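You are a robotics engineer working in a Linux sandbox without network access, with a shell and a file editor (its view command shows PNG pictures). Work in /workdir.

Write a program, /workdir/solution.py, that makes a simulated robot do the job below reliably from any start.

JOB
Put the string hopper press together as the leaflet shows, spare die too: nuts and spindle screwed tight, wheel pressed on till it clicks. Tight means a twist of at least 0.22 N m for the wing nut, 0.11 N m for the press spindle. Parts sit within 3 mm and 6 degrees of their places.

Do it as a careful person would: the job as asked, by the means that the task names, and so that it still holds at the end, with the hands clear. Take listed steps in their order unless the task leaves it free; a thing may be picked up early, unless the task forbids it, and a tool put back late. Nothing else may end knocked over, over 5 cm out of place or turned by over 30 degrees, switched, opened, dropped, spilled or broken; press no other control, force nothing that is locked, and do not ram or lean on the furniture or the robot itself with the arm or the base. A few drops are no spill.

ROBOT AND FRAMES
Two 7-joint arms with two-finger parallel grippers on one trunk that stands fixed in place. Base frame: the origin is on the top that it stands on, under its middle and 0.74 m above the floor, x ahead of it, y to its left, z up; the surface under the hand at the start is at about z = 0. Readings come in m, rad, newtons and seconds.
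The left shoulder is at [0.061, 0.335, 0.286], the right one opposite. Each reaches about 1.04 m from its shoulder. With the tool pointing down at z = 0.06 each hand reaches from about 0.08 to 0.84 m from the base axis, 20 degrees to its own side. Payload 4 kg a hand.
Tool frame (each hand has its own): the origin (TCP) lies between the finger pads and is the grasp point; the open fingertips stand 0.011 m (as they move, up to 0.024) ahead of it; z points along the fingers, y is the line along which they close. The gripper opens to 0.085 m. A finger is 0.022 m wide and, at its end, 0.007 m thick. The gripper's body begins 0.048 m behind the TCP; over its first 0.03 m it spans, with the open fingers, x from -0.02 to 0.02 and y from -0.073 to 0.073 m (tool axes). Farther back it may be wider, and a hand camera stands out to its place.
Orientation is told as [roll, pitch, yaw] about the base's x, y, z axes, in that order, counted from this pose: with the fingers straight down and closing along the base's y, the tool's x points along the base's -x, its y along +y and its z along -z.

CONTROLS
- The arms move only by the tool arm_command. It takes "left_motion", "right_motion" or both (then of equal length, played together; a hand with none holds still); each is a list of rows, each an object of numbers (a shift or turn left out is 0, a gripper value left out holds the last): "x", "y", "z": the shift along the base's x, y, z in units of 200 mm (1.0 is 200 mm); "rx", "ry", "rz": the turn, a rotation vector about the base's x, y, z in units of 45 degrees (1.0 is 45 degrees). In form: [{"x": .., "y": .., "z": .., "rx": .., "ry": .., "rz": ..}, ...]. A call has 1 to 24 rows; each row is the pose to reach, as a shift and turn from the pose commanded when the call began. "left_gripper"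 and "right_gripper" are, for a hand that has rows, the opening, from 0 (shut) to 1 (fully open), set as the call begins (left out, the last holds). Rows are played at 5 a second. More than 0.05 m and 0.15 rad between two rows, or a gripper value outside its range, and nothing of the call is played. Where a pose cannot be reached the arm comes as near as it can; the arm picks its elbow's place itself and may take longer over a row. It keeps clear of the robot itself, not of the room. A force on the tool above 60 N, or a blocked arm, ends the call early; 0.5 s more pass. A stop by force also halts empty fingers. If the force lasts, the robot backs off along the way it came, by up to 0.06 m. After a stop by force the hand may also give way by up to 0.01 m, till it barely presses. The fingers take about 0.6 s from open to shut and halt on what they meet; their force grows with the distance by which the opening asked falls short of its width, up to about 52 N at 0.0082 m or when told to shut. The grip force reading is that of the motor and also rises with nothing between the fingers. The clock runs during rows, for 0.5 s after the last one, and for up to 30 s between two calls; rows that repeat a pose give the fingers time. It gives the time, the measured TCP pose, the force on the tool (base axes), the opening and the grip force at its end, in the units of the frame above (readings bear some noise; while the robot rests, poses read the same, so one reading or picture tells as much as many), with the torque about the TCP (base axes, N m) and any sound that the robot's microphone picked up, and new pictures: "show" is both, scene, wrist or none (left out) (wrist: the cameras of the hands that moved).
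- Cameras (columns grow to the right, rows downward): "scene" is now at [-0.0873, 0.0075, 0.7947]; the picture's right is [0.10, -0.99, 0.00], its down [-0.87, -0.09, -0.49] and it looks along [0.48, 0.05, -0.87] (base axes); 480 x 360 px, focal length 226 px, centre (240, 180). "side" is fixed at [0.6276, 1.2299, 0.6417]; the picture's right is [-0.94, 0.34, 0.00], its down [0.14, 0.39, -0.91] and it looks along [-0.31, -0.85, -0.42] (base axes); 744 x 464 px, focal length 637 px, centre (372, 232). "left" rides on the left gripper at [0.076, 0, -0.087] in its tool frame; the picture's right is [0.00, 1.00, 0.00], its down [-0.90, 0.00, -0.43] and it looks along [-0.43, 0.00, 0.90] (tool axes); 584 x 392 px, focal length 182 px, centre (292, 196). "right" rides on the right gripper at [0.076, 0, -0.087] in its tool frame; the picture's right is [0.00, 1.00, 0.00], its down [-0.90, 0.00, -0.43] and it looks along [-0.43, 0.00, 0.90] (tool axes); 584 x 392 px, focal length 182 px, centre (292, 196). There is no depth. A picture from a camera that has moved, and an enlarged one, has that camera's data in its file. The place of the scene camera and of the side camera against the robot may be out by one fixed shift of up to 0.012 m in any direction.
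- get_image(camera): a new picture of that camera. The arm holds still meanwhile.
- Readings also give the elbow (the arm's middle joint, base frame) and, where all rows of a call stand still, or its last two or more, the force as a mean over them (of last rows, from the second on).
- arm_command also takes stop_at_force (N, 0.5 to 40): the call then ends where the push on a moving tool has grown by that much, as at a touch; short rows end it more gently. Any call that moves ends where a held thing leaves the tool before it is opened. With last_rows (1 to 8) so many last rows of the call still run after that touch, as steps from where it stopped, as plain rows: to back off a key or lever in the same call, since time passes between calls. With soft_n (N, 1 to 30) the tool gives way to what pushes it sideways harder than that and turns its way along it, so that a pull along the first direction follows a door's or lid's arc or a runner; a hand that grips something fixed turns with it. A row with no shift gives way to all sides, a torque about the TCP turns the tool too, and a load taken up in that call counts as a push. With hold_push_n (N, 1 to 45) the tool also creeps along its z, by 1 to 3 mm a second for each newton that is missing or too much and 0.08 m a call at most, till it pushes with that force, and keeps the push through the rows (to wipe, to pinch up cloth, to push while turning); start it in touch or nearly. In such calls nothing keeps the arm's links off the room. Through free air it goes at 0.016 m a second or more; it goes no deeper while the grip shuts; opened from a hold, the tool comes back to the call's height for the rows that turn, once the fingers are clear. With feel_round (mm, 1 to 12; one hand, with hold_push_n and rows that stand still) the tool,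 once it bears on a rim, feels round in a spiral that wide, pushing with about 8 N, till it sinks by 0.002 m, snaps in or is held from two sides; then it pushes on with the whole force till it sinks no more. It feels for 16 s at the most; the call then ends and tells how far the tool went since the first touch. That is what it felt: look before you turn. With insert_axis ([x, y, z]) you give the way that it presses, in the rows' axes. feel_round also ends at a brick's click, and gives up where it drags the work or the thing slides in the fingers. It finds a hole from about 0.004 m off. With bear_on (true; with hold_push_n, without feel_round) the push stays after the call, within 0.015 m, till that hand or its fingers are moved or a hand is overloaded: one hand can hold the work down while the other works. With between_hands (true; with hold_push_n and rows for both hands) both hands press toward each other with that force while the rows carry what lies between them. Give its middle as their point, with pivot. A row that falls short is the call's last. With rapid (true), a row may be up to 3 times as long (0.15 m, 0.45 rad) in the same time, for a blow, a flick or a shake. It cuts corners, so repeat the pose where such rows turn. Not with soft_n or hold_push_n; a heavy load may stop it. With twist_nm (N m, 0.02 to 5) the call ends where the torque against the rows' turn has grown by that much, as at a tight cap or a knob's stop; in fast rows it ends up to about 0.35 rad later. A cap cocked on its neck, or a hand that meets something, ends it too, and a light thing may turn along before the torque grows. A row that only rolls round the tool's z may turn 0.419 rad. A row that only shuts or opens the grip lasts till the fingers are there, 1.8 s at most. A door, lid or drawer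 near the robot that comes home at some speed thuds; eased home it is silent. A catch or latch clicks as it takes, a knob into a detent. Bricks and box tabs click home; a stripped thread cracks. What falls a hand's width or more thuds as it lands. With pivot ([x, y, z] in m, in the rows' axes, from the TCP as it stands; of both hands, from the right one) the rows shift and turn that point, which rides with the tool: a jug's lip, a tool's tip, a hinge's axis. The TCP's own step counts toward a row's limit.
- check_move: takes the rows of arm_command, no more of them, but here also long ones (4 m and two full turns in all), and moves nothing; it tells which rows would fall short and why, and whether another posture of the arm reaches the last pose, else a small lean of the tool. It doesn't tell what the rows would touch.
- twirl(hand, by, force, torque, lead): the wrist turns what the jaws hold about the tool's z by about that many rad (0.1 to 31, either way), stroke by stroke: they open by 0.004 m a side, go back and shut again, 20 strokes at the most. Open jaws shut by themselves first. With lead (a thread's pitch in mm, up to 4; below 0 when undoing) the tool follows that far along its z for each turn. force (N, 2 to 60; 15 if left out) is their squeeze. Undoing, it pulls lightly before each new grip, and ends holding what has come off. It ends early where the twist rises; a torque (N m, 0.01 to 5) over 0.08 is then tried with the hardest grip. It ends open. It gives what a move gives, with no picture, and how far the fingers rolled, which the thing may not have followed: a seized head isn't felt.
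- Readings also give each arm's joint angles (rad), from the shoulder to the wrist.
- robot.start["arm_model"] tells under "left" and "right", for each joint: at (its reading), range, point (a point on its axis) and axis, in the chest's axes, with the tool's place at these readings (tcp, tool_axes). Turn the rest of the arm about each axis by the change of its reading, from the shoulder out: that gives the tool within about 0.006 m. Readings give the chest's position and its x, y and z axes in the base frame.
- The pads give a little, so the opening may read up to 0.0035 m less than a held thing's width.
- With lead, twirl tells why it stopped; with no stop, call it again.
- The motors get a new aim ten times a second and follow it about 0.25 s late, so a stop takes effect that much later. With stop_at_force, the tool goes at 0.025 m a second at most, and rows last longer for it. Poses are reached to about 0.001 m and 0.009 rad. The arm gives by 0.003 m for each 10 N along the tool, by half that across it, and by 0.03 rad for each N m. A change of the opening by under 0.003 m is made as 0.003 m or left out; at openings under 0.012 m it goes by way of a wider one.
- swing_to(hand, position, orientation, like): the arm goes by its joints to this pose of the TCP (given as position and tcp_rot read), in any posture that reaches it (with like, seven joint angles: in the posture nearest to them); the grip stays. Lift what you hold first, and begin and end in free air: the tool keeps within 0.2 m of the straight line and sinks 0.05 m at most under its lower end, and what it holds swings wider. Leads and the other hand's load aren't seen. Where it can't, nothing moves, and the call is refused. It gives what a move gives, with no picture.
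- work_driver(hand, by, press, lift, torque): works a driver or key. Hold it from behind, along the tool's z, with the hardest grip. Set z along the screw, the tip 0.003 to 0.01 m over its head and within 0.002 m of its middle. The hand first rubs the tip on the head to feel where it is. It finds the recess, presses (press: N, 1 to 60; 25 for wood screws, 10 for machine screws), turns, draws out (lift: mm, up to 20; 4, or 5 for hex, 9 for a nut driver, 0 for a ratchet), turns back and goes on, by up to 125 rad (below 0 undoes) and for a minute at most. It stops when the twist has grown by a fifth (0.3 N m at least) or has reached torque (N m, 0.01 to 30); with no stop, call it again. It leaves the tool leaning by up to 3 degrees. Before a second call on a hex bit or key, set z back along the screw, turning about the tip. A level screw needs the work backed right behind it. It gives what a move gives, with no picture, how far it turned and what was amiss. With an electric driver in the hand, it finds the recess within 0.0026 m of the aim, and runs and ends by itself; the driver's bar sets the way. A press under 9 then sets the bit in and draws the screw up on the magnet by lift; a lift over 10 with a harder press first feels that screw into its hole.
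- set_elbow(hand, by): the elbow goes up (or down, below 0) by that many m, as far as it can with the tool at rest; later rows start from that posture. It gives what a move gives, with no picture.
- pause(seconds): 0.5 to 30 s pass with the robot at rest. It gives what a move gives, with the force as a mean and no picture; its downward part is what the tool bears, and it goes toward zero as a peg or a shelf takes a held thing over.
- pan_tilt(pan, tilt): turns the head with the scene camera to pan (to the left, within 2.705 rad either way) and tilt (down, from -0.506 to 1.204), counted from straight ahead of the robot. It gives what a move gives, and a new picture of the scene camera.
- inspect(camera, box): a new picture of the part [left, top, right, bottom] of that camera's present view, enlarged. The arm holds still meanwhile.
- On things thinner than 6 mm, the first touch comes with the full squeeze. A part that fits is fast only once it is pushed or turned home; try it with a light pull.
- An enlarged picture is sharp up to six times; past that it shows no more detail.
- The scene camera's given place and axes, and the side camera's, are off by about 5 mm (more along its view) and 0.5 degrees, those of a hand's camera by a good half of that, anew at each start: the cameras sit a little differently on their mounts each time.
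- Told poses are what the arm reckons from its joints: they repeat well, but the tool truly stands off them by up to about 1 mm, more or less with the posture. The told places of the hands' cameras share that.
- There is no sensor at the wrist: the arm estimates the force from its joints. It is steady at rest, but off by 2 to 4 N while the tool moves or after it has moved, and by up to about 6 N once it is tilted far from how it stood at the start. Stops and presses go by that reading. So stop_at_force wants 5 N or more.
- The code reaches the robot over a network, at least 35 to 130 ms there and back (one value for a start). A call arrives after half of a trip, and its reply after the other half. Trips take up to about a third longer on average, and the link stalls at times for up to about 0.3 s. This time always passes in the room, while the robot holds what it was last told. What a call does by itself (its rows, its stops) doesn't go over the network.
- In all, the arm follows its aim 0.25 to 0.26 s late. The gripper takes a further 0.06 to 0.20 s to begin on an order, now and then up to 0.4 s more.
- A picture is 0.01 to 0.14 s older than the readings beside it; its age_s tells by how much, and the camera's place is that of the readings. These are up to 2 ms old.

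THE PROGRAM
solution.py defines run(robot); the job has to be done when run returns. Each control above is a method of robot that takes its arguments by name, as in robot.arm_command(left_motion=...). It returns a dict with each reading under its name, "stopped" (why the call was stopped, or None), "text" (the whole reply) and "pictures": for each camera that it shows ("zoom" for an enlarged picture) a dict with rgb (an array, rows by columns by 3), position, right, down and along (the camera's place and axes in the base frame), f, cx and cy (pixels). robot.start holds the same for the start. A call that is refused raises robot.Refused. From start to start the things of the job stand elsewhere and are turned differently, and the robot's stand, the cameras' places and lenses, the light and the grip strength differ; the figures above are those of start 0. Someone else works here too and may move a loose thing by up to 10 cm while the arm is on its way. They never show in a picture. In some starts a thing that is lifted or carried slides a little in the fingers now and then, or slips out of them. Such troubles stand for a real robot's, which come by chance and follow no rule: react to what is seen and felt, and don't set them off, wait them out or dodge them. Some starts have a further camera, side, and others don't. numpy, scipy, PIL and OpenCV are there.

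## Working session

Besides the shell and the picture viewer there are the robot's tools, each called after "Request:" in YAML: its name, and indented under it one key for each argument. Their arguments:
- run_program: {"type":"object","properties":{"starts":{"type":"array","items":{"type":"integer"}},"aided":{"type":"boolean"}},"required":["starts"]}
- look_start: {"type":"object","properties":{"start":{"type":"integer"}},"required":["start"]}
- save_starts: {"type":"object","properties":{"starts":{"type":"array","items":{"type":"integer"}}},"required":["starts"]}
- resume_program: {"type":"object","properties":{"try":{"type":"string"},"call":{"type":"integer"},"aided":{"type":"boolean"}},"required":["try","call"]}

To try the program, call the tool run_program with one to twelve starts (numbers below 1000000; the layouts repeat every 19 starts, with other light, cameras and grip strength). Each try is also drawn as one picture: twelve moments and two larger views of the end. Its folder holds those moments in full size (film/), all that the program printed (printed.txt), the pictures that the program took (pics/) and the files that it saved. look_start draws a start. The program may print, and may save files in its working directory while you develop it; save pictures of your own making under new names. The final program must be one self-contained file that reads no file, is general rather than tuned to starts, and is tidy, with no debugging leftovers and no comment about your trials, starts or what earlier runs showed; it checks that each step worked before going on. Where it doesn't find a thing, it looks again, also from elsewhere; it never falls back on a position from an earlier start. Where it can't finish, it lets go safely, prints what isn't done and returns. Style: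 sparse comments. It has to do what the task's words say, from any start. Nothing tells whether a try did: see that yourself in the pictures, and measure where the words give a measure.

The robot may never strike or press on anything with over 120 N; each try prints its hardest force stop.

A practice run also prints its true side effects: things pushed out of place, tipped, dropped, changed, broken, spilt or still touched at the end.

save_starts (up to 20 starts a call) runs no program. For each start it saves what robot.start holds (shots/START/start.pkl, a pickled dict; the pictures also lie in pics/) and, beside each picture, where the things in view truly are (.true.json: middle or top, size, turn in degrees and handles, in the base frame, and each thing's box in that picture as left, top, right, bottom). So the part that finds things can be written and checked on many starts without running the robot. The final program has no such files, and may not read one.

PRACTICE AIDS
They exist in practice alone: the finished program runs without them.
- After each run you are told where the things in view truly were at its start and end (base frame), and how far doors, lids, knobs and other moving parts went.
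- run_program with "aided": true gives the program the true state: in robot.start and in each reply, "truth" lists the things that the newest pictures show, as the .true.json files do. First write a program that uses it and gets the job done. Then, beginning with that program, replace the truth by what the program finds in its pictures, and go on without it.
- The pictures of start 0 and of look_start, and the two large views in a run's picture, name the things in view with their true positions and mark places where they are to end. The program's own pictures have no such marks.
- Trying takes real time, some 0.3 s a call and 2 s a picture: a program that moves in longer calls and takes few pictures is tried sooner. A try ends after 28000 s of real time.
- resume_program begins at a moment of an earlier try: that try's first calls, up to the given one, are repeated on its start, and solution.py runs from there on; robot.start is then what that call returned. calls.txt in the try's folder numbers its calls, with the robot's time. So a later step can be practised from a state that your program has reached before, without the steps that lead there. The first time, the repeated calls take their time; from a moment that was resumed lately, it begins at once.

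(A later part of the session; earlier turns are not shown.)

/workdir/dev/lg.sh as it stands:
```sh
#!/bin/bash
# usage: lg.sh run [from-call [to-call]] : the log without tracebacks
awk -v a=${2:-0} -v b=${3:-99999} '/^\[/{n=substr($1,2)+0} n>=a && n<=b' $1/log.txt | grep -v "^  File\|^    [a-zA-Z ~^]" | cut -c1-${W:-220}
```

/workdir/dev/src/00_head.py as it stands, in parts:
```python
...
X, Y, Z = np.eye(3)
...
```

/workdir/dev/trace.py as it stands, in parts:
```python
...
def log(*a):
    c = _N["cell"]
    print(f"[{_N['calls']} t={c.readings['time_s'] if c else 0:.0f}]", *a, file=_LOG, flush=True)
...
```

Request:
run_program:
  starts: [38,39,41,42,43,44,45,46]

```text
start 38: the program ran to its end; ended at 510 s after 326 calls; force stops 0; side effects: none; picture: runs/036_start38/film.png
truly, at the start (base frame, m): press stand middle [0.31, 0.015, 0.101], turned -90.0 degrees; steel catch dish middle [0.464, 0.447, 0.02], turned -99.0 degrees; short spacer middle [0.098, 0.084, 0.01], turned 82.0 degrees; long spacer middle [0.18, 0.269, 0.05], turned 3.0 degrees; short spacer middle [0.235, 0.442, 0.03], turned -13.0 degrees; long spacer middle [0.088, -0.067, 0.01], turned -91.0 degrees; barrel bracket middle [0.425, -0.275, 0.028], turned -90.0 degrees; brass noodle die middle [0.169, 0.406, 0.019], turned 12.0 degrees; copper star die middle [0.307, 0.408, 0.019], turned -132.0 degrees; brass barrel middle [0.56, 0.32, 0.025], turned -92.0 degrees; wooden piston middle [0.331, 0.22, 0.036], turned 171.0 degrees; top bridge middle [0.335, -0.275, 0.03], turned -90.0 degrees; wing nut middle [0.215, -0.369, 0.019], turned -102.0 degrees; wing nut middle [0.233, -0.131, 0.019], turned -81.0 degrees; press spindle middle [0.167, 0.012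, 0.025], turned 22.0 degrees; black hand wheel middle [0.122, -0.213, 0.015], turned 163.0 degrees
truly, at the end (base frame, m): press stand middle [0.31, 0.015, 0.101], turned -90.0 degrees; steel catch dish middle [0.34, 0.016, 0.038], turned -170.0 degrees; short spacer middle [0.341, -0.065, 0.048], turned -97.0 degrees; long spacer middle [0.18, 0.269, 0.05], turned 3.0 degrees; short spacer middle [0.341, 0.095, 0.048], turned -51.0 degrees; long spacer middle [0.088, -0.067, 0.01], turned -91.0 degrees; barrel bracket middle [0.34, 0.015, 0.074], turned -90.0 degrees; brass noodle die middle [0.34, 0.015, 0.077], turned 13.0 degrees; copper star die middle [0.26, 0.076, 0.037], turned 93.0 degrees; brass barrel middle [0.34, 0.015, 0.103], turned 126.0 degrees; wooden piston middle [0.34, 0.014, 0.124], turned 161.0 degrees; top bridge middle [0.335, -0.275, 0.03], turned -90.0 degrees; wing nut middle [0.215, -0.369, 0.019], turned -102.0 degrees; wing nut middle [0.233, -0.131, 0.019], turned -81.0 degrees; press spindle middle [0.167, 0.012, 0.025], turned 22.0 degrees; black hand wheel middle [0.122, -0.213, 0.015], turned 163.0 degrees
Stopped: swing_to was refused: it found no way there; nothing moved. Not done: long spacer, long spacer, top bridge, wing nut, wing nut, press spindle, hand wheel.

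start 39: the program ran to its end; ended at 1191 s after 617 calls; force stops 0; side effects: none; picture: runs/036_start39/film.png
truly, at the start (base frame, m): press stand middle [0.36, -0.035, 0.101], turned -90.0 degrees; steel catch dish middle [0.495, 0.349, 0.02], turned 100.0 degrees; short spacer middle [0.175, 0.154, 0.02], turned -145.0 degrees; long spacer middle [0.174, 0.361, 0.04], turned -146.0 degrees; short spacer middle [0.251, 0.349, 0.03], turned -160.0 degrees; long spacer middle [0.204, -0.023, 0.05], turned -154.0 degrees; barrel bracket middle [0.475, -0.325, 0.028], turned -90.0 degrees; brass noodle die middle [0.162, 0.292, 0.009], turned -87.0 degrees; copper star die middle [0.338, 0.368, 0.019], turned 146.0 degrees; brass barrel middle [0.428, 0.236, 0.041], turned 112.0 degrees; wooden piston middle [0.4, 0.161, 0.036], turned 89.0 degrees; top bridge middle [0.385, -0.325, 0.03], turned -90.0 degrees; wing nut middle [0.148, -0.223, 0.009], turned -19.0 degrees; wing nut middle [0.167, -0.169, 0.009], turned 60.0 degrees; press spindle middle [0.312, -0.422, 0.025], turned -23.0 degrees; black hand wheel middle [0.241, -0.34, 0.019], turned -52.0 degrees
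truly, at the end (base frame, m): press stand middle [0.36, -0.034, 0.101], turned -90.0 degrees; steel catch dish middle [0.39, -0.033, 0.038], turned 45.0 degrees; short spacer middle [0.39, -0.115, 0.048], turned 146.0 degrees; long spacer middle [0.39, -0.115, 0.12], turned -176.0 degrees; short spacer middle [0.389, 0.046, 0.048], turned 79.0 degrees; long spacer middle [0.391, 0.046, 0.12], turned -165.0 degrees; barrel bracket middle [0.389, -0.034, 0.074], turned -90.0 degrees; brass noodle die middle [0.39, -0.034, 0.077], turned -113.0 degrees; copper star die middle [0.31, 0.026, 0.037], turned 56.0 degrees; brass barrel middle [0.39, -0.034, 0.103], turned 82.0 degrees; wooden piston middle [0.391, -0.034, 0.124], turned 79.0 degrees; top bridge middle [0.391, -0.034, 0.168], turned -90.0 degrees; wing nut middle [0.39, 0.046, 0.187], turned -53.0 degrees; wing nut middle [0.39, -0.114, 0.187], turned 46.0 degrees; press spindle middle [0.391, -0.034, 0.184], turned -57.0 degrees; black hand wheel middle [0.391, -0.034, 0.213], turned -23.0 degrees

start 41: the program ran to its end; ended at 267 s after 159 calls; force stops 0; side effects: pr short0 is still touched; picture: runs/036_start41/film.png
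truly, at the start (base frame, m): press stand middle [0.395, 0.032, 0.101], turned 103.0 degrees; steel catch dish middle [0.448, 0.471, 0.02], turned 103.0 degrees; short spacer middle [0.291, 0.198, 0.03], turned 167.0 degrees; long spacer middle [0.195, 0.156, 0.05], turned -121.0 degrees; short spacer middle [0.245, 0.145, 0.03], turned 73.0 degrees; long spacer middle [0.149, 0.088, 0.01], turned 91.0 degrees; barrel bracket middle [0.475, -0.225, 0.028], turned -90.0 degrees; brass noodle die middle [0.16, 0.381, 0.009], turned -40.0 degrees; copper star die middle [0.367, 0.358, 0.019], turned -147.0 degrees; brass barrel middle [0.492, 0.308, 0.041], turned 101.0 degrees; wooden piston middle [0.387, 0.235, 0.036], turned -78.0 degrees; top bridge middle [0.385, -0.225, 0.03], turned -90.0 degrees; wing nut middle [0.184, 0.004, 0.009], turned 49.0 degrees; wing nut middle [0.224, -0.298, 0.019], turned -1.0 degrees; press spindle middle [0.168, -0.225, 0.015], turned 90.0 degrees; black hand wheel middle [0.316, -0.282, 0.019], turned -132.0 degrees
truly, at the end (base frame, m): press stand middle [0.395, 0.032, 0.101], turned 103.0 degrees; steel catch dish middle [0.366, 0.026, 0.038], turned 77.0 degrees; short spacer middle [0.317, 0.216, 0.079], turned 120.0 degrees; long spacer middle [0.195, 0.156, 0.05], turned -121.0 degrees; short spacer middle [0.383, -0.053, 0.048], turned -3.0 degrees; long spacer middle [0.149, 0.088, 0.01], turned 91.0 degrees; barrel bracket middle [0.475, -0.225, 0.028], turned -90.0 degrees; brass noodle die middle [0.16, 0.381, 0.009], turned -40.0 degrees; copper star die middle [0.457, -0.015, 0.037], turned -134.0 degrees; brass barrel middle [0.492, 0.308, 0.041], turned 101.0 degrees; wooden piston middle [0.387,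 0.235, 0.036], turned -78.0 degrees; top bridge middle [0.385, -0.225, 0.03], turned -90.0 degrees; wing nut middle [0.184, 0.004, 0.009], turned 49.0 degrees; wing nut middle [0.224, -0.298, 0.019], turned -1.0 degrees; press spindle middle [0.168, -0.225, 0.015], turned 90.0 degrees; black hand wheel middle [0.316, -0.282, 0.019], turned -132.0 degrees
Stopped: the short spacer cannot be set in place from this grip. Not done: short spacer, barrel bracket, noodle die, barrel, piston, long spacer, long spacer, top bridge, wing nut, wing nut, press spindle, hand wheel.
The hands could not be taken clear: there is no room to put the short spacer down.

start 42: the program ran to its end; ended at 279 s after 186 calls; force stops 0; side effects: none; picture: runs/036_start42/film.png
truly, at the start (base frame, m): press stand middle [0.389, 0.047, 0.101], turned 75.0 degrees; steel catch dish middle [0.516, 0.469, 0.02], turned 176.0 degrees; short spacer middle [0.289, 0.36, 0.03], turned 40.0 degrees; long spacer middle [0.227, 0.347, 0.05], turned 54.0 degrees; short spacer middle [0.226, 0.184, 0.03], turned -69.0 degrees; long spacer middle [0.161, 0.387, 0.04], turned -134.0 degrees; barrel bracket middle [0.475, -0.225, 0.028], turned -90.0 degrees; brass noodle die middle [0.234, 0.432, 0.019], turned -15.0 degrees; copper star die middle [0.366, 0.427, 0.019], turned 89.0 degrees; brass barrel middle [0.465, 0.325, 0.041], turned -90.0 degrees; wooden piston middle [0.386, 0.253, 0.036], turned -116.0 degrees; top bridge middle [0.385, -0.225, 0.03], turned -90.0 degrees; wing nut middle [0.193, 0.125, 0.019], turned -166.0 degrees; wing nut middle [0.201, -0.171, 0.019], turned 95.0 degrees; press spindle middle [0.24, -0.005, 0.025], turned 62.0 degrees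; black hand wheel middle [0.231, -0.296, 0.019], turned 116.0 degrees
truly, at the end (base frame, m): press stand middle [0.389, 0.047, 0.101], turned 75.0 degrees; steel catch dish middle [0.361, 0.056, 0.038], turned 119.0 degrees; short spacer middle [0.338, -0.023, 0.048], turned -99.0 degrees; long spacer middle [0.227, 0.347, 0.05], turned 54.0 degrees; short spacer middle [0.382, 0.132, 0.048], turned -79.0 degrees; long spacer middle [0.161, 0.387, 0.04], turned -134.0 degrees; barrel bracket middle [0.36, 0.055, 0.074], turned -105.0 degrees; brass noodle die middle [0.234, 0.432, 0.019], turned -15.0 degrees; copper star die middle [0.421, -0.025, 0.037], turned 48.0 degrees; brass barrel middle [0.465, 0.325, 0.041], turned -90.0 degrees; wooden piston middle [0.432, 0.226, 0.036], turned -134.0 degrees; top bridge middle [0.385, -0.225, 0.03], turned -90.0 degrees; wing nut middle [0.193, 0.125, 0.019], turned -166.0 degrees; wing nut middle [0.201, -0.171, 0.019], turned 95.0 degrees; press spindle middle [0.24, -0.005, 0.025], turned 62.0 degrees; black hand wheel middle [0.231, -0.296, 0.019], turned 116.0 degrees
Stopped: swing_to was refused: it found no way there; nothing moved. Not done: noodle die, barrel, piston, long spacer, long spacer, top bridge, wing nut, wing nut, press spindle, hand wheel.

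start 43: the program ran to its end; ended at 652 s after 242 calls; force stops 0; side effects: none; picture: runs/036_start43/film.png
truly, at the start (base frame, m): press stand middle [0.322, 0.027, 0.101], turned 94.0 degrees; steel catch dish middle [0.411, 0.518, 0.017], turned 31.0 degrees; short spacer middle [0.097, 0.451, 0.01], turned -83.0 degrees; long spacer middle [0.177, 0.19, 0.05], turned 45.0 degrees; short spacer middle [0.117, 0.252, 0.02], turned -130.0 degrees; long spacer middle [0.162, 0.009, 0.05], turned 148.0 degrees; barrel bracket middle [0.425, -0.225, 0.028], turned -90.0 degrees; brass noodle die middle [0.157, 0.392, 0.019], turned -15.0 degrees; copper star die middle [0.419, 0.331, 0.019], turned -173.0 degrees; brass barrel middle [0.332, 0.315, 0.041], turned -79.0 degrees; wooden piston middle [0.401, 0.222, 0.036], turned -157.0 degrees; top bridge middle [0.335, -0.225, 0.03], turned -90.0 degrees; wing nut middle [0.197, 0.072, 0.019], turned 94.0 degrees; wing nut middle [0.112, 0.081, 0.009], turned 19.0 degrees; press spindle middle [0.095, -0.139, 0.015], turned 24.0 degrees; black hand wheel middle [0.192, -0.241, 0.019], turned -62.0 degrees
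truly, at the end (base frame, m): press stand middle [0.322, 0.027, 0.101], turned 94.0 degrees; steel catch dish middle [0.292, 0.026, 0.038], turned -26.0 degrees; short spacer middle [0.298, -0.054, 0.048], turned 132.0 degrees; long spacer middle [0.177, 0.19, 0.05], turned 45.0 degrees; short spacer middle [0.101, 0.29, 0.01], turned -34.0 degrees; long spacer middle [0.162, 0.009, 0.05], turned 148.0 degrees; barrel bracket middle [0.425, -0.225, 0.028], turned -90.0 degrees; brass noodle die middle [0.157, 0.392, 0.019], turned -15.0 degrees; copper star die middle [0.377, -0.029, 0.037], turned 151.0 degrees; brass barrel middle [0.332, 0.315, 0.041], turned -79.0 degrees; wooden piston middle [0.401, 0.222, 0.036], turned -157.0 degrees; top bridge middle [0.335, -0.225, 0.03], turned -90.0 degrees; wing nut middle [0.197, 0.072, 0.019], turned 94.0 degrees; wing nut middle [0.112, 0.081, 0.009], turned 19.0 degrees; press spindle middle [0.095, -0.139, 0.015], turned 24.0 degrees; black hand wheel middle [0.192, -0.241, 0.019], turned -62.0 degrees
Stopped: the short spacer cannot be taken where it lies. Not done: short spacer, barrel bracket, noodle die, barrel, piston, long spacer, long spacer, top bridge, wing nut, wing nut, press spindle, hand wheel.

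start 44: the program ran to its end; ended at 1309 s after 716 calls; force stops 0; side effects: none; picture: runs/036_start44/film.png
truly, at the start (base frame, m): press stand middle [0.356, 0.071, 0.101], turned -90.0 degrees; steel catch dish middle [0.504, 0.516, 0.019], turned -106.0 degrees; short spacer middle [0.268, 0.336, 0.03], turned -132.0 degrees; long spacer middle [0.267, 0.249, 0.05], turned 148.0 degrees; short spacer middle [0.2, 0.135, 0.03], turned -29.0 degrees; long spacer middle [0.314, 0.402, 0.05], turned 170.0 degrees; barrel bracket middle [0.47, -0.219, 0.028], turned -90.0 degrees; brass noodle die middle [0.218, 0.453, 0.019], turned 85.0 degrees; copper star die middle [0.328, 0.52, 0.016], turned 64.0 degrees; brass barrel middle [0.511, 0.329, 0.041], turned 143.0 degrees; wooden piston middle [0.4, 0.237, 0.036], turned -76.0 degrees; top bridge middle [0.38, -0.219, 0.03], turned -90.0 degrees; wing nut middle [0.207, 0.06, 0.019], turned 110.0 degrees; wing nut middle [0.255, -0.119, 0.019], turned -56.0 degrees; press spindle middle [0.149, 0.046, 0.015], turned 94.0 degrees; black hand wheel middle [0.234, -0.275, 0.019], turned 116.0 degrees
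truly, at the end (base frame, m): press stand middle [0.356, 0.071, 0.101], turned -90.0 degrees; steel catch dish middle [0.386, 0.072, 0.038], turned -148.0 degrees; short spacer middle [0.386, 0.15, 0.048], turned 129.0 degrees; long spacer middle [0.386, -0.009, 0.12], turned 84.0 degrees; short spacer middle [0.386, -0.01, 0.048], turned -90.0 degrees; long spacer middle [0.386, 0.151, 0.12], turned 110.0 degrees; barrel bracket middle [0.386, 0.071, 0.074], turned -90.0 degrees; brass noodle die middle [0.386, 0.07, 0.077], turned -76.0 degrees; copper star die middle [0.307, 0.131, 0.037], turned -69.0 degrees; brass barrel middle [0.386, 0.069, 0.103], turned 88.0 degrees; wooden piston middle [0.386, 0.069, 0.124], turned -117.0 degrees; top bridge middle [0.386, 0.071, 0.168], turned -90.0 degrees; wing nut middle [0.386, -0.009, 0.187], turned 34.0 degrees; wing nut middle [0.386, 0.151, 0.187], turned -33.0 degrees; press spindle middle [0.386, 0.071, 0.184], turned 72.0 degrees; black hand wheel middle [0.386, 0.071, 0.213], turned 158.0 degrees

start 45: the program ran to its end; ended at 1336 s after 700 calls; force stops 0; side effects: none; picture: runs/036_start45/film.png
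truly, at the start (base frame, m): press stand middle [0.371, 0.045, 0.101], turned 19.0 degrees; steel catch dish middle [0.361, 0.504, 0.02], turned 77.0 degrees; short spacer middle [0.197, 0.116, 0.03], turned -72.0 degrees; long spacer middle [0.174, 0.397, 0.04], turned 5.0 degrees; short spacer middle [0.196, 0.057, 0.03], turned 16.0 degrees; long spacer middle [0.288, 0.214, 0.05], turned -166.0 degrees; barrel bracket middle [0.475, -0.225, 0.028], turned -90.0 degrees; brass noodle die middle [0.18, 0.234, 0.016], turned 107.0 degrees; copper star die middle [0.35, 0.381, 0.019], turned 8.0 degrees; brass barrel middle [0.488, 0.412, 0.041], turned -115.0 degrees; wooden piston middle [0.379, 0.256, 0.036], turned 30.0 degrees; top bridge middle [0.385, -0.225, 0.03], turned -90.0 degrees; wing nut middle [0.182, -0.103, 0.009], turned 7.0 degrees; wing nut middle [0.267, -0.238, 0.019], turned -147.0 degrees; press spindle middle [0.306, -0.3, 0.025], turned 29.0 degrees; black hand wheel middle [0.151, -0.186, 0.009], turned 58.0 degrees
truly, at the end (base frame, m): press stand middle [0.371, 0.044, 0.101], turned 19.0 degrees; steel catch dish middle [0.362, 0.073, 0.038], turned 19.0 degrees; short spacer middle [0.286, 0.047, 0.048], turned -37.0 degrees; long spacer middle [0.437, 0.099, 0.12], turned -14.0 degrees; short spacer middle [0.436, 0.099, 0.048], turned -29.0 degrees; long spacer middle [0.285, 0.047, 0.12], turned 132.0 degrees; barrel bracket middle [0.361, 0.073, 0.074], turned 19.0 degrees; brass noodle die middle [0.361, 0.072, 0.077], turned 36.0 degrees; copper star die middle [0.33, -0.022, 0.037], turned -96.0 degrees; brass barrel middle [0.361, 0.072, 0.103], turned 179.0 degrees; wooden piston middle [0.36, 0.072, 0.124],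 turned -36.0 degrees; top bridge middle [0.361, 0.072, 0.168], turned 19.0 degrees; wing nut middle [0.437, 0.099, 0.187], turned 48.0 degrees; wing nut middle [0.286, 0.046, 0.187], turned -82.0 degrees; press spindle middle [0.361, 0.072, 0.184], turned -16.0 degrees; black hand wheel middle [0.235, -0.078, 0.019], turned 31.0 degrees
Stopped: the hand wheel cannot be taken where it lies. Not done: hand wheel.

start 46: the program ran to its end; ended at 1289 s after 598 calls; force stops 0; side effects: none; picture: runs/036_start46/film.png
truly, at the start (base frame, m): press stand middle [0.374, 0.121, 0.101], turned -1.0 degrees; steel catch dish middle [0.517, 0.546, 0.02], turned -152.0 degrees; short spacer middle [0.241, 0.387, 0.03], turned 40.0 degrees; long spacer middle [0.172, 0.339, 0.04], turned -162.0 degrees; short spacer middle [0.292, 0.389, 0.03], turned 13.0 degrees; long spacer middle [0.175, 0.282, 0.04], turned -144.0 degrees; barrel bracket middle [0.475, -0.175, 0.028], turned -90.0 degrees; brass noodle die middle [0.204, 0.469, 0.019], turned -153.0 degrees; copper star die middle [0.334, 0.529, 0.019], turned 119.0 degrees; brass barrel middle [0.366, 0.397, 0.041], turned -129.0 degrees; wooden piston middle [0.396, 0.298, 0.036], turned -84.0 degrees; top bridge middle [0.385, -0.175, 0.03], turned -90.0 degrees; wing nut middle [0.229, -0.039, 0.019], turned 83.0 degrees; wing nut middle [0.155, -0.176, 0.009], turned 12.0 degrees; press spindle middle [0.217, 0.063, 0.025], turned -128.0 degrees; black hand wheel middle [0.27, -0.165, 0.019], turned -13.0 degrees
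truly, at the end (base frame, m): press stand middle [0.375, 0.121, 0.101], turned -1.0 degrees; steel catch dish middle [0.375, 0.152, 0.038], turned 117.0 degrees; short spacer middle [0.296, 0.153, 0.048], turned 20.0 degrees; long spacer middle [0.456, 0.149, 0.12], turned 155.0 degrees; short spacer middle [0.455, 0.15, 0.048], turned -13.0 degrees; long spacer middle [0.295, 0.153, 0.12], turned -160.0 degrees; barrel bracket middle [0.376, 0.152, 0.074], turned -1.0 degrees; brass noodle die middle [0.376, 0.152, 0.077], turned -152.0 degrees; copper star die middle [0.314, 0.072, 0.037], turned 107.0 degrees; brass barrel middle [0.376, 0.151, 0.103], turned 160.0 degrees; wooden piston middle [0.376, 0.151, 0.124], turned -136.0 degrees; top bridge middle [0.375, 0.151, 0.168], turned -1.0 degrees; wing nut middle [0.295, 0.153, 0.187], turned 160.0 degrees; wing nut middle [0.455, 0.15, 0.187], turned 90.0 degrees; press spindle middle [0.236, 0.048, 0.025], turned -39.0 degrees; black hand wheel middle [0.27, -0.165, 0.019], turned -13.0 degrees
Stopped: the press spindle cannot be taken where it lies. Not done: press spindle, hand wheel.
```

```bash
cd /workdir; cat > dev/sum.sh <<'EOF'
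#!/bin/bash
# usage: sum.sh runs/X... : setbacks per step
for r in "$@"; do echo "#### $r"; grep -a "STEP\|SETB\|Error\|END" $r/log.txt | awk '/STEP/{s=$5; next} {m=$0; sub(/^\[[0-9]+ t=[0-9]+\] /,"",m); sub(/!!!! SETBACK /,"",m); m=substr(m,1,90); if (m==last && s==ls) {n++; next}; if (n) print "     x" n+1; n=0; last=m; ls=s; print "  " $1, "step", s, m} END{if(n) print "     x" n+1}'; done
EOF
chmod +x dev/sum.sh; dev/sum.sh runs/036_*
```

```text
#### runs/036_start38
  [108 step 3 the short spacer is not where it was seen
  [113 step 3 the short spacer was not found
  [297 step 8 swing_to was refused: it found no way there; nothing moved
     x14
  [326 step 8 END
#### runs/036_start39
  [529 step 13 the press spindle is not where it was seen
  [617 step 14 END
#### runs/036_start41
  [92 step 2 the short spacer slipped out of the fingers
  [109 step 2 swing_to was refused: it found no way there; nothing moved
  [124 step 3 no clear way for the left arm
     x3
  [139 step 3 the short spacer cannot be set in place from this grip
  [140 step 3 there is no room to put the short spacer down
  [141 step 3 the short spacer cannot be set in place from this grip
  [142 step 3 there is no room to put the short spacer down
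  [143 step 3 the short spacer cannot be set in place from this grip
  [144 step 3 there is no room to put the short spacer down
  [145 step 3 the short spacer cannot be set in place from this grip
  [146 step 3 there is no room to put the short spacer down
  [147 step 3 the short spacer cannot be set in place from this grip
  [148 step 3 there is no room to put the short spacer down
     x12
  [159 step 3 END
#### runs/036_start42
  [157 step 5 no clear way for the right arm
  [159 step 5 swing_to was refused: it found no way there; nothing moved
     x13
  [186 step 5 END
#### runs/036_start43
  [38 step 0 the star die is not where it was seen
  [76 step 1 no clear way for the left arm
     x2
  [128 step 2 the short spacer slipped out of the fingers
  [156 step 3 the short spacer cannot be taken where it lies
     x8
  [201 step 3 the short spacer is not where it was seen
  [206 step 3 the short spacer was not found
     x2
  [241 step 3 the short spacer cannot be taken where it lies
  [242 step 3 END
#### runs/036_start44
  [69 step 1 no clear way for the left arm
     x11
  [716 step 14 END
#### runs/036_start45
  [63 step 1 the catch dish needs another grip as it now lies
  [109 step 3 no clear way for the left arm
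     x7
  [141 step 4 no clear way for the left arm
     x5
  [572 step 13 the press spindle is not where it was seen
  [640 step 14 the hand wheel slipped out of the fingers
  [648 step 14 the hand wheel cannot be taken where it lies
     x11
  [700 step 14 END
#### runs/036_start46
  [164 step 5 swing_to was refused: it found no way there; nothing moved
     x2
  [539 step 13 the press spindle cannot be taken where it lies
     x12
  [598 step 13 END
```

```bash
cd /workdir; W=200 dev/lg.sh runs/036_start38 290 312; echo; W=200 dev/lg.sh runs/036_start42 146 166; grep -a -n "swing_to" runs/036_start38/calls.txt | tail -22 | head -8
```

```text
[290 t=460]     arm_c l [0 0 0 0 0 0] {'left_gripper': 0.722} -> [344.3  16.8 155.7] F [-1.7 -0.6  1.7] T [ 10. -27.  15.] o 62.1 ff 0.1 j7 -0.824  
[291 t=463]     arm_c l [16.5 11.2 56.6  0.   0.   0. ] {'stop_at_force': 12} -> [360.9  28.5 212.8] F [-1.4 -0.6  0.7] T [ -5. -32.  -4.] o 62.1 ff 0.0 j7 -0.871  
[292 t=463] upright piston score 0.89 n 233 d [ 0.1 -1.   1.3] foot 89.2 yaw 35 tilt 0.5
[292 t=463] ==== STEP 8 long spacer
[292 t=463] plan long spacer regrips 0 cpu 1.1 press stand [340.5  94.   79.4] right 1.18 w 22 z [0.0, 0.0, -1.0] at [ 0.   0.  76.3]
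[292 t=463] plan long spacer regrips 0 cpu 0.4 press stand [340.5  94.   79.4] right 2.85 w 22 z [-0.87, 0.0, -0.5] at [16.7  0.  71.6]
[293 t=466]     arm_c r [0 0 0 0 0 0] {'right_gripper': 0.471} -> [ 299.9 -620.2  420. ] F [ 1.1 -0.3 -1.2] T [ 10.  37. -13.] o 39.9 ff 0.1 j7 -1.576  
[294 t=466]     swing l   -> [361.   28.6 242.7] F [-2.1 -0.4 -0.4] T [  1. -26.  -2.] o 62.1 ff 0.1 j7 -0.911  
[295 t=469]     swing l   -> [472.  354.5 322. ] F [-1.  -0.3 -0.6] T [  1. -29.   5.] o 62.1 ff 0.1 j7 -0.871  
[296 t=471]     swing l   -> [299.6 620.1 419.8] F [-1.  -0.8  0.2] T [ 17. -33.  -4.] o 62.1 ff 0.1 j7 -0.819  
[297 t=474]     swing r   -> [ 553.3 -204.1  297.5] F [ 0.4 -1.1 -0.2] T [10. 20. -1.] o 39.9 ff 0.0 j7 -1.546  
[297 t=474] !!!! SETBACK swing_to was refused: it found no way there; nothing moved
[298 t=474] REFUSED swing_to swing_to was refused: it found no way there; nothing moved
[299 t=476]     swing r   -> [448.4  78.1 217.2] F [ 0.3 -1.2 -1.2] T [21. 19.  2.] o 39.9 ff 0.0 j7 -1.529  
[299 t=476] !!!! SETBACK swing_to was refused: it found no way there; nothing moved
[300 t=476] REFUSED swing_to swing_to was refused: it found no way there; nothing moved
[301 t=478]     swing r   -> [330.6 191.8 178.9] F [-0.3 -0.8 -0.8] T [27.  4. -5.] o 39.9 ff 0.0 j7 -1.518  
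[301 t=478] !!!! SETBACK swing_to was refused: it found no way there; nothing moved
[302 t=478] REFUSED swing_to swing_to was refused: it found no way there; nothing moved
[302 t=478] ==== STEP 8 long spacer
[302 t=478] plan long spacer regrips 0 cpu 1.1 press stand [340.5  94.   79.4] right 0.49 w 22 z [0.0, 0.0, -1.0] at [ 0.   0.  76.3]
[302 t=478] plan long spacer regrips 0 cpu 0.4 press stand [340.5  94.   79.4] right 2.56 w 22 z [-0.87, 0.0, -0.5] at [16.7  0.  71.6]
[303 t=480]     arm_c r [0 0 0 0 0 0] {'right_gripper': 0.471} -> [331.2 191.3 179.2] F [-0.3 -0.9 -0.6] T [28.  5. -2.] o 39.9 ff 0.1 j7 -1.517  
[303 t=480] !!!! SETBACK swing_to was refused: it found no way there; nothing moved
[304 t=480] REFUSED swing_to swing_to was refused: it found no way there; nothing moved
[304 t=480] ==== STEP 8 long spacer
[304 t=480] plan long spacer regrips 0 cpu 1.1 press stand [340.5  94.   79.4] right 0.49 w 22 z [0.0, 0.0, -1.0] at [ 0.   0.  76.3]
[304 t=480] plan long spacer regrips 0 cpu 0.4 press stand [340.5  94.   79.4] right 2.56 w 22 z [-0.87, 0.0, -0.5] at [16.7  0.  71.6]
[305 t=482]     arm_c r [0 0 0 0 0 0] {'right_gripper': 0.471} -> [331.2 191.3 179.2] F [-0.3 -1.  -0.6] T [30.  6. -1.] o 39.9 ff 0.0 j7 -1.517  
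[305 t=482] !!!! SETBACK swing_to was refused: it found no way there; nothing moved
[306 t=482] REFUSED swing_to swing_to was refused: it found no way there; nothing moved
[306 t=482] ==== STEP 8 long spacer
[306 t=482] plan long spacer regrips 0 cpu 1.0 press stand [340.5  94.   79.4] right 0.49 w 22 z [0.0, 0.0, -1.0] at [ 0.   0.  76.3]
[306 t=482] plan long spacer regrips 0 cpu 0.4 press stand [340.5  94.   79.4] right 2.56 w 22 z [-0.87, 0.0, -0.5] at [16.7  0.  71.6]
[307 t=484]     arm_c r [0 0 0 0 0 0] {'right_gripper': 0.471} -> [331.2 191.3 179.2] F [-0.3 -0.9 -0.6] T [28.  5. -3.] o 39.9 ff 0.0 j7 -1.517  
[307 t=484] !!!! SETBACK swing_to was refused: it found no way there; nothing moved
[308 t=484] REFUSED swing_to swing_to was refused: it found no way there; nothing moved
[308 t=484] ==== STEP 8 long spacer
[308 t=484] plan long spacer regrips 0 cpu 1.2 press stand [340.5  94.   79.4] right 0.49 w 22 z [0.0, 0.0, -1.0] at [ 0.   0.  76.3]
[308 t=484] plan long spacer regrips 0 cpu 0.5 press stand [340.5  94.   79.4] right 2.56 w 22 z [-0.87, 0.0, -0.5] at [16.7  0.  71.6]
[309 t=487]     arm_c r [0 0 0 0 0 0] {'right_gripper': 0.471} -> [331.2 191.3 179.2] F [-0.3 -1.  -0.7] T [30.  4. -2.] o 39.9 ff 0.1 j7 -1.517  
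[309 t=487] !!!! SETBACK swing_to was refused: it found no way there; nothing moved
[310 t=487] REFUSED swing_to swing_to was refused: it found no way there; nothing moved
[310 t=487] ==== STEP 8 long spacer
[310 t=487] plan long spacer regrips 0 cpu 1.2 press stand [340.5  94.   79.4] right 0.49 w 22 z [0.0, 0.0, -1.0] at [ 0.   0.  76.3]
[310 t=487] plan long spacer regrips 0 cpu 0.5 press stand [340.5  94.   79.4] right 2.56 w 22 z [-0.87, 0.0, -0.5] at [16.7  0.  71.6]
[311 t=489]     arm_c r [0 0 0 0 0 0] {'right_gripper': 0.471} -> [331.2 191.3 179.2] F [-0.3 -1.  -0.6] T [30.  6. -4.] o 39.9 ff 0.1 j7 -1.517  
[311 t=489] !!!! SETBACK swing_to was refused: it found no way there; nothing moved
[312 t=489] REFUSED swing_to swing_to was refused: it found no way there; nothing moved
[312 t=489] ==== STEP 8 long spacer
[312 t=489] plan long spacer regrips 0 cpu 1.2 press stand [340.5  94.   79.4] right 0.49 w 22 z [0.0, 0.0, -1.0] at [ 0.   0.  76.3]
[312 t=489] plan long spacer regrips 0 cpu 0.5 press stand [340.5  94.   79.4] right 2.56 w 22 z [-0.87, 0.0, -0.5] at [16.7  0.  71.6]

[146 t=239]     swing r   -> [270.   55.3 242.8] F [ 0.3 -1.6 -3.6] T [15.  0.  0.] o 71.2 ff 46.0 j7 -1.66  
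[147 t=239] sight_stand press stand [147] score 0.56 n 430 d [-1.9 -0.1 -0.5] r [ 0.   0.  -0.6] at [388.3  46.7 103.5] tilt 0.0
[148 t=240]     arm_c r [ 88.7   0.4 -14.5   0.   -0.1  -0.8]  -> [359.7  55.8 228.9] F [-0.5 -0.9 -4. ] T [ -7. -28. -17.] o 71.2 ff 45.6 j7 -1.532  
[149 t=241]     arm_c r [ -1.   -0.1 -12.1  -0.    0.2   0.1] {'stop_at_force': 9} -> [358.5  55.5 216.4] F [ 0.4 -0.2 -3.4] T [-3. -8.  2.] o 71.2 ff 45.4 j7 -1.524  
[150 t=241] sight_held barrel bracket [150] score 0.53 n 843 d [-0.5  0.1 -0.2] r [0.1 0.1 0.1] at [358.9  55.3 209.4] tilt 0.3
[151 t=241] sight_stand press stand [151, 150] score 0.62 n 640 d [ 0.6  0.6 -0.4] r [0.  0.  0.3] at [388.8  47.4 103.6] tilt 0.0
[152 t=242]     arm_c r [ 1.   0.2  0.2  0.2 -0.3  0.5]  -> [359.3  56.1 216.9] F [ 0.  -0.5 -3.7] T [  0. -11.   2.] o 71.2 ff 45.7 j7 -1.517  
[153 t=248]     arm_c r [  -0.    -0.  -136.6    0.     0.     0. ] {'stop_at_force': 10} -> [359.7  55.7  81.3] F [ 0.  -1.4 -1.1] T [  7. -15.  -4.] o 71.2 ff 45.3 j7 -1.372  
[154 t=249]     arm_c r [0 0 0 0 0 0] {'right_gripper': 0.967} -> [359.6  55.8  80. ] F [-0.4 -1.1  0.8] T [  6. -17.  -5.] o 82.5 ff 0.1 j7 -1.372  
[155 t=252]     arm_c r [-0.3  0.2 60.   0.   0.   0. ] {'stop_at_force': 12} -> [358.7  56.9 141. ] F [ 0.2 -1.  -3.2] T [  6.   5. -29.] o 82.5 ff 0.1 j7 -1.447  
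[156 t=252] upright barrel bracket score 0.53 n 754 d [-0.1 -0.2  0.5] foot 58.5 yaw 74 tilt 0.3
[156 t=252] ==== STEP 5 noodle die
[156 t=252] plan noodle die regrips 0 cpu 0.3 barrel bracket [360.   55.5  67.6] right 3.01 w 59 z [-0.26, 0.0, -0.97] at [ 4.   0.  29.8]
[157 t=254]     arm_c r [0 0 0 0 0 0] {'right_gripper': 0.906} -> [358.8  56.3 140.2] F [ 0.  -0.5 -2.6] T [ -6.   5. -23.] o 77.5 ff 0.1 j7 -1.445  
[157 t=254] !!!! SETBACK no clear way for the right arm
[157 t=254] ==== STEP 5 noodle die
[157 t=254] plan noodle die regrips 0 cpu 0.3 barrel bracket [360.   55.5  67.6] right 3.02 w 59 z [-0.26, 0.0, -0.97] at [ 4.   0.  29.8]
[158 t=256]     arm_c r [0 0 0 0 0 0] {'right_gripper': 0.906} -> [358.8  56.3 140.2] F [ 0.  -0.4 -2.6] T [ -7.   4. -23.] o 77.5 ff 0.0 j7 -1.445  
[159 t=258]     swing r   -> [345.2  58.3 319. ] F [ 0.  -0.1 -1.6] T [20.  2.  0.] o 77.5 ff 0.0 j7 -1.541  
[159 t=258] !!!! SETBACK swing_to was refused: it found no way there; nothing moved
[160 t=258] REFUSED swing_to swing_to was refused: it found no way there; nothing moved
[161 t=260]     swing r   -> [322.5 238.1 211. ] F [ 0.5 -1.1  0.5] T [13. -1. 15.] o 77.5 ff 0.1 j7 -1.079  
[161 t=260] !!!! SETBACK swing_to was refused: it found no way there; nothing moved
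[162 t=260] REFUSED swing_to swing_to was refused: it found no way there; nothing moved
[163 t=262]     swing r   -> [276.7 334.4 153.6] F [-0.3 -0.3 -1.6] T [ -6. -16.  -5.] o 77.5 ff 0.0 j7 -0.84  
[163 t=262] !!!! SETBACK swing_to was refused: it found no way there; nothing moved
[164 t=262] REFUSED swing_to swing_to was refused: it found no way there; nothing moved
[164 t=262] ==== STEP 5 noodle die
[164 t=262] plan noodle die regrips 0 cpu 0.3 barrel bracket [360.   55.5  67.6] right 2.54 w 59 z [-0.26, 0.0, -0.97] at [ 4.   0.  29.8]
[165 t=263]     arm_c r [0 0 0 0 0 0] {'right_gripper': 0.906} -> [277.2 334.1 153.8] F [ 0.   0.2 -1.5] T [-13.  -7.  -4.] o 77.5 ff 0.1 j7 -0.84  
[165 t=263] !!!! SETBACK swing_to was refused: it found no way there; nothing moved
[166 t=263] REFUSED swing_to swing_to was refused: it found no way there; nothing moved
[166 t=263] ==== STEP 5 noodle die
[166 t=263] plan noodle die regrips 0 cpu 0.3 barrel bracket [360.   55.5  67.6] right 2.54 w 59 z [-0.26, 0.0, -0.97] at [ 4.   0.  29.8]
206:206 343.4 s swing_to
207:207 346.6 s swing_to
208:208 351.0 s swing_to
218:218 361.2 s swing_to
228:228 376.8 s swing_to
238:238 388.0 s swing_to
239:239 391.2 s swing_to
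240:240 394.4 s swing_to
```

```bash
cd /workdir; W=200 dev/lg.sh runs/036_start41 112 142;  echo; W=200 dev/lg.sh runs/036_start44 60 86 | grep -v STEP
```

```text
[112 t=184]     swing l   -> [269.9  73.2 415.7] F [ 1.5 -0.2 -0.7] T [22. 31. -3.] o 20.4 ff 48.8 j7 -2.358  
[113 t=188]     swing l   -> [ 307.1 -121.2  266.7] F [ 3.9  1.2 -2. ] T [16. 47.  4.] o 20.4 ff 48.6 j7 -2.238  
[114 t=188] sight_stand press stand [114] score 0.54 n 924 d [ 0.9  0.7 -1.1] r [ 0.   0.  -0.4] at [395.3  31.8 102.9] tilt 0.0
[115 t=190]     arm_c l [ 63.8  63.8 -14.5   0.1  -0.1   0.2]  -> [371.1 -58.2 253.4] F [ 1.7 -0.2 -1.6] T [29. 34. -6.] o 20.4 ff 49.1 j7 -2.25  
[116 t=191]     arm_c l [ -0.2   0.8 -13.3   0.   -0.1   0.1] {'stop_at_force': 9} -> [370.8 -57.1 239.4] F [ 1.4 -0.6 -0.1] T [20. 35.  7.] o 20.4 ff 49.2 j7 -2.292  
[117 t=191] sight_held short spacer [117] score 0.74 n 234 d [ 0.2  0.7 -0.6] r [ 0.  -0.1  0.1] at [383.3 -53.3 222.8] tilt 0.3
[118 t=191] sight_stand press stand [118, 117] score 0.70 n 589 d [-0.5 -1.1 -0.4] r [ 0.  0. -0.] at [394.8  30.6 103.6] tilt 0.0
[119 t=192]     arm_c l [-0.4 -0.6  0.9 -0.2  0.2  0.1]  -> [370. -58. 240.] F [ 1.6 -0.5 -1. ] T [27. 40. -5.] o 20.4 ff 49.0 j7 -2.286  
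[120 t=199]     arm_c l [  -0.    -0.  -175.7    0.     0.     0. ] {'stop_at_force': 10} -> [370.2 -57.4  64.5] F [ 2.9  0.6 -1.9] T [ 15.  31. -12.] o 20.4 ff 48.5 j7 -2.672  
[121 t=200]     arm_c l [0 0 0 0 0 0] {'left_gripper': 0.369} -> [370.2 -57.3  64.5] F [ 2.4  0.8 -1.5] T [ 14.  28. -14.] o 31.6 ff 0.0 j7 -2.67  
[122 t=203]     arm_c l [-43.6 -14.2  38.7   0.    0.    0. ] {'stop_at_force': 12} -> [326.5 -71.8 103.4] F [ 3.7  0.8 -0.8] T [18. 40. -6.] o 31.6 ff 0.1 j7 -2.62  
[123 t=203] upright short spacer score 0.59 n 287 d [-0.2  0.9  0.3] foot 18.3 yaw 18 tilt 0.3
[123 t=203] ==== STEP 3 short spacer
[123 t=203] plan short spacer regrips 0 cpu 0.3 None
[123 t=203] plan short spacer regrips 1 cpu 5.7 mat [309.7 406.7  10. ] left 4.34 w 22 z [-1.0, 0.0, -0.0] at [20.3  0.  27. ]
[124 t=210]     arm_c l [0 0 0 0 0 0] {'left_gripper': 0.471} -> [326.4 -71.8 103.2] F [ 3.3  0.6 -0.9] T [20. 36. -4.] o 40.4 ff 0.0 j7 -2.62  
[124 t=210] !!!! SETBACK no clear way for the left arm
[124 t=210] ==== STEP 3 short spacer
[124 t=210] plan short spacer regrips 0 cpu 0.3 None
[124 t=210] plan short spacer regrips 1 cpu 5.6 mat [309.7 406.7  10. ] left 4.34 w 22 z [-1.0, 0.0, -0.0] at [20.3  0.  27. ]
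[125 t=218]     arm_c l [0 0 0 0 0 0] {'left_gripper': 0.471} -> [326.4 -71.8 103.2] F [ 3.4  0.6 -0.8] T [20. 39. -5.] o 40.4 ff 0.0 j7 -2.62  
[125 t=218] !!!! SETBACK no clear way for the left arm
[125 t=218] ==== STEP 3 short spacer
[125 t=218] plan short spacer regrips 0 cpu 0.2 None
[125 t=218] plan short spacer regrips 1 cpu 5.3 mat [309.7 406.7  10. ] left 4.34 w 22 z [-1.0, 0.0, -0.0] at [20.3  0.  27. ]
[126 t=226]     arm_c l [0 0 0 0 0 0] {'left_gripper': 0.471} -> [326.4 -71.8 103.2] F [ 3.5  0.7 -0.7] T [19. 40. -5.] o 40.4 ff 0.0 j7 -2.62  
[126 t=226] !!!! SETBACK no clear way for the left arm
[126 t=226] ==== STEP 3 short spacer
[126 t=226] plan short spacer regrips 0 cpu 0.3 None
[126 t=226] plan short spacer regrips 1 cpu 5.3 mat [309.7 406.7  10. ] left 4.34 w 22 z [-1.0, 0.0, -0.0] at [20.3  0.  27. ]
[127 t=234]     arm_c l [0 0 0 0 0 0] {'left_gripper': 0.471} -> [326.4 -71.8 103.2] F [ 3.2  0.6 -0.8] T [20. 36. -6.] o 40.4 ff 0.1 j7 -2.62  
[128 t=237]     swing l   -> [324.2 -99.3 231. ] F [ 1.4  0.3 -0.6] T [ -2.  34. -13.] o 40.4 ff 0.1 j7 -2.059  
[129 t=240]     swing l   -> [485.3 -97.4 251. ] F [ 1.3 -1.7  0.7] T [29. 40.  5.] o 40.4 ff 0.1 j7 -1.419  
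[130 t=243]     swing l   -> [433.8 139.  189.4] F [ 1.1 -0.7 -0.6] T [11. 21. -5.] o 40.4 ff 0.0 j7 -0.693  
[131 t=244]     swing l   -> [320.2 195.   98.6] F [1.2 0.5 0. ] T [-1. 20.  0.] o 40.4 ff 0.0 j7 -0.504  
[132 t=244] sight_loose short spacer [132] score 0.61 n 325 d [ 1.7 -0.6 -1.2] r [-0.  -0.   0.5] at [318.1 215.6  19.7] tilt 90.0
[133 t=247]     arm_c l [ -2.9   8.1 -40.   -0.   -0.    0.6] {'stop_at_force': 9} -> [317.2 203.6  58.4] F [ 1.5  0.2 -0.3] T [-4.  8. 13.] o 40.4 ff 0.0 j7 -0.433  
[134 t=247] sight_loose short spacer [134] score 0.62 n 327 d [-1.   0.2  0.1] r [-0.   0.   0.1] at [317.1 215.8  19.8] tilt 90.0
[135 t=248]     arm_c l [ -3.5   4.2 -19.   -0.3  -0.1   0.2] {'stop_at_force': 9} -> [314.1 207.5  39.1] F [ 0.6  0.1 -0.4] T [ 1. -4. -5.] o 40.4 ff 0.1 j7 -0.389  
[136 t=249]     arm_c l [-0.4  0.3  0.3  0.2  0.  -0.4]  -> [314.  207.4  39.2] F [ 0.7  0.2 -0.5] T [  1. -16.   6.] o 40.4 ff 0.0 j7 -0.384  
[137 t=250]     arm_c l [0 0 0 0 0 0] {'left_gripper': 0.0} -> [314.2 206.8  41. ] F [ 0.5 -0.7  2.3] T [5. 0. 3.] o 20.8 ff 49.0 j7 -0.386  
[138 t=251]     arm_c l [ 0.  0. 60.  0.  0.  0.]  -> [313.9 207.2 100. ] F [ 0.3  0.2 -1.6] T [-1. -1. -1.] o 20.4 ff 48.6 j7 -0.49  
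[139 t=251] sight_held short spacer [139] score 0.69 n 235 d [-0.3 -1.2  0.3] r [ 0.3 -0.9 -0.2] at [317.7 215.6  78.3] tilt 91.2
[139 t=251] !!!! SETBACK the short spacer cannot be set in place from this grip
[140 t=252]     arm_c l [0. 0. 0. 0. 0. 0.] {'stop_at_force': 15} -> [314.  207.3  99.8] F [ 0.4  0.4 -1.5] T [-3.  0.  0.] o 20.4 ff 48.8 j7 -0.49  
[140 t=252] !!!! SETBACK there is no room to put the short spacer down
[141 t=253]     arm_c l [0. 0. 0. 0. 0. 0.] {'stop_at_force': 15} -> [314.  207.3  99.8] F [ 0.3  0.4 -1.5] T [-3. -2. -1.] o 20.4 ff 49.6 j7 -0.49  
[141 t=253] ==== STEP 3 short spacer
[141 t=253] !!!! SETBACK the short spacer cannot be set in place from this grip
[142 t=254]     arm_c l [0. 0. 0. 0. 0. 0.] {'stop_at_force': 15} -> [314.  207.3  99.8] F [ 0.4  0.2 -1.6] T [ 0. -2. -1.] o 20.4 ff 48.9 j7 -0.49  
[142 t=254] !!!! SETBACK there is no room to put the short spacer down

[60 t=104]     arm_c l [0 0 0 0 0 0] {'left_gripper': 0.247} -> [305.9 130.1 115.1] F [ 0.2 -1.2  1.4] T [ 14.   0. -14.] o 20.8 ff 0.0 j7 -0.778  
[61 t=106]     swing l   -> [357.6 211.6 183.3] F [ 0.  -1.7  0.4] T [26. -9.  6.] o 20.8 ff 0.1 j7 -0.848  
[62 t=108]     swing l   -> [474.3 426.8  92.5] F [ 0.8 -1.2  1.6] T [-14.   6.  -7.] o 20.8 ff 0.0 j7 -1.288  
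[63 t=108] sight_loose catch dish [63] score 0.50 n 759 d [-0.8 -0.5  0.8] r [-0.7  1.5 -0.4] at [503.  515.5  18.4] tilt 16.0
[64 t=111]     arm_c l [  9.1  25.1 -27.7  -0.6   1.6  -0.5] {'stop_at_force': 9} -> [483.3 451.6  64.9] F [-0.9 -1.   0.3] T [  3. -23. -14.] o 20.8 ff 0.1 j7 -1.29  
[65 t=111] sight_loose catch dish [65] score 0.50 n 703 d [-0.1  0.   0. ] r [-0.1  0.  -0. ] at [502.9 515.6  18.5] tilt 16.2
[66 t=112]     arm_c l [  4.2  12.7 -15.1  -0.5   0.1   0. ] {'stop_at_force': 9} -> [487.5 464.5  49.6] F [ 0.7 -1.8  1.7] T [-10.  10.  -6.] o 20.8 ff 0.0 j7 -1.304  
[67 t=113]     arm_c l [0 0 0 0 0 0] {'left_gripper': 0.0} -> [487.5 464.7  49.6] F [ 0.3 -2.2  1.8] T [-6.  7. -8.] o 4.4 ff 36.8 j7 -1.302  
[68 t=114]     arm_c l [ 0.  0. 60.  0.  0.  0.]  -> [487.1 464.5 110.2] F [ 0.3 -0.7  0.5] T [-17.   4. -28.] o 4.4 ff 37.1 j7 -1.087  
[69 t=114] sight_held catch dish [69] score 0.53 n 697 d [-0.2 -0.6  1.1] r [ 1.6  0.1 -0.1] at [502.7 516.5  78.4] tilt 14.8
[69 t=114] !!!! SETBACK no clear way for the left arm
[70 t=117]     arm_c l [0. 0. 0. 0. 0. 0.] {'stop_at_force': 15} -> [487.3 464.6 109.8] F [ 0.2 -0.7  0.5] T [-18.   4. -29.] o 4.4 ff 36.4 j7 -1.089  
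[70 t=117] !!!! SETBACK no clear way for the left arm
[71 t=120]     arm_c l [0. 0. 0. 0. 0. 0.] {'stop_at_force': 15} -> [487.3 464.6 109.8] F [ 0.3 -0.7  0.5] T [-18.   3. -27.] o 4.4 ff 37.2 j7 -1.089  
[72 t=121]     swing l   -> [464.5 465.9 124.3] F [ 0.6 -0.2  1.4] T [-17.  18. -19.] o 4.4 ff 36.8 j7 -1.14  
[73 t=122]     swing l   -> [437.9 399.1 122.4] F [ 0.  -0.4  0.6] T [-13.  11. -10.] o 4.4 ff 35.9 j7 -1.07  
[74 t=125]     arm_c l [  0.1   0.2 -62.3  -0.1   0.2  -0.2] {'stop_at_force': 7} -> [438.3 399.3  60.2] F [-0.8 -1.1  3.3] T [-11.  -8.  -2.] o 4.4 ff 36.3 j7 -1.25  
[75 t=126]     arm_c l [0 0 0 0 0 0] {'left_gripper': 0.181} -> [438.  399.3  59.9] F [-0.2 -0.8  0.7] T [-13.  -4.  -4.] o 15.9 ff 0.5 j7 -1.25  
[76 t=129]     arm_c l [ -6.1 -36.3  47.4   0.    0.    0. ] {'stop_at_force': 12} -> [432.1 363.2 107.7] F [-0.4 -1.3  1.1] T [  3.   6. -24.] o 15.9 ff 0.1 j7 -1.148  
[77 t=131]     arm_c l [0 0 0 0 0 0] {'left_gripper': 1.0} -> [432.1 363.2 107.4] F [-0.2 -1.3  1.1] T [  3.   8. -22.] o 85.3 ff 0.1 j7 -1.148  
[78 t=133]     swing l   -> [422.2 357.9 296.3] F [-1.1 -1.6  1.6] T [ 19. -10. -13.] o 85.3 ff 0.0 j7 -1.347  
[80 t=135]     swing l   -> [421.9 458.  296.3] F [-0.1 -1.2  0.5] T [19. -7. -4.] o 85.3 ff 0.1 j7 -1.03  
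[81 t=135] update barrel [79, 81] score 0.68 n 341 d [-1.2  0.2  0.3] r [-0.  0. -0.] at [509.9 329.5  41. ] tilt 0.0
[81 t=135] update long spacer [79, 81] score 0.61 n 205 d [-0.8 -0.2  0.3] r [ 0. -0. -0.] at [313.2 401.6  50.2] tilt 0.0
[81 t=135] update catch dish [79, 81] score 0.79 n 594 d [-1.4 -4.5 -7.4] r [15.5 -3.5  0.1] at [446.2 447.3  19.5] tilt 0.0
[81 t=135] find_parts [] [79, 81] cpu 0
[81 t=135] plan catch dish regrips 0 cpu 1.0 press stand [385.6  71.7  26.6] left 2.18 w 3 z [0.0, -0.83, -0.56] at [ 0. 60. 25.]
[82 t=138]     arm_c l [0 0 0 0 0 0] {'left_gripper': 0.141} -> [422.  457.5 296.3] F [-0.2 -1.1  0.4] T [19. -8. -5.] o 11.6 ff 0.1 j7 -1.031  
[83 t=142]     swing l   -> [383.7 537.3  68.9] F [-1.  0.  2.] T [33. -8. 14.] o 11.6 ff 0.1 j7 -1.97  
[84 t=142] sight_loose catch dish [84] score 0.52 n 742 d [ 1.4 -0.1  0.4] r [ 0.  0. -0.] at [447.6 447.2  19.9] tilt 0.0
[85 t=144]     arm_c l [ 20.2 -27.1 -22.1   0.1   0.1  -0.1] {'stop_at_force': 9} -> [403.4 510.1  46.9] F [-0.7  0.6  0.9] T [23. -8. 11.] o 11.6 ff 0.2 j7 -1.927  
[86 t=144] sight_loose catch dish [86] score 0.52 n 679 d [-0. -0.  0.] r [ 0. -0. -0.] at [447.5 447.2  19.9] tilt 0.0
```

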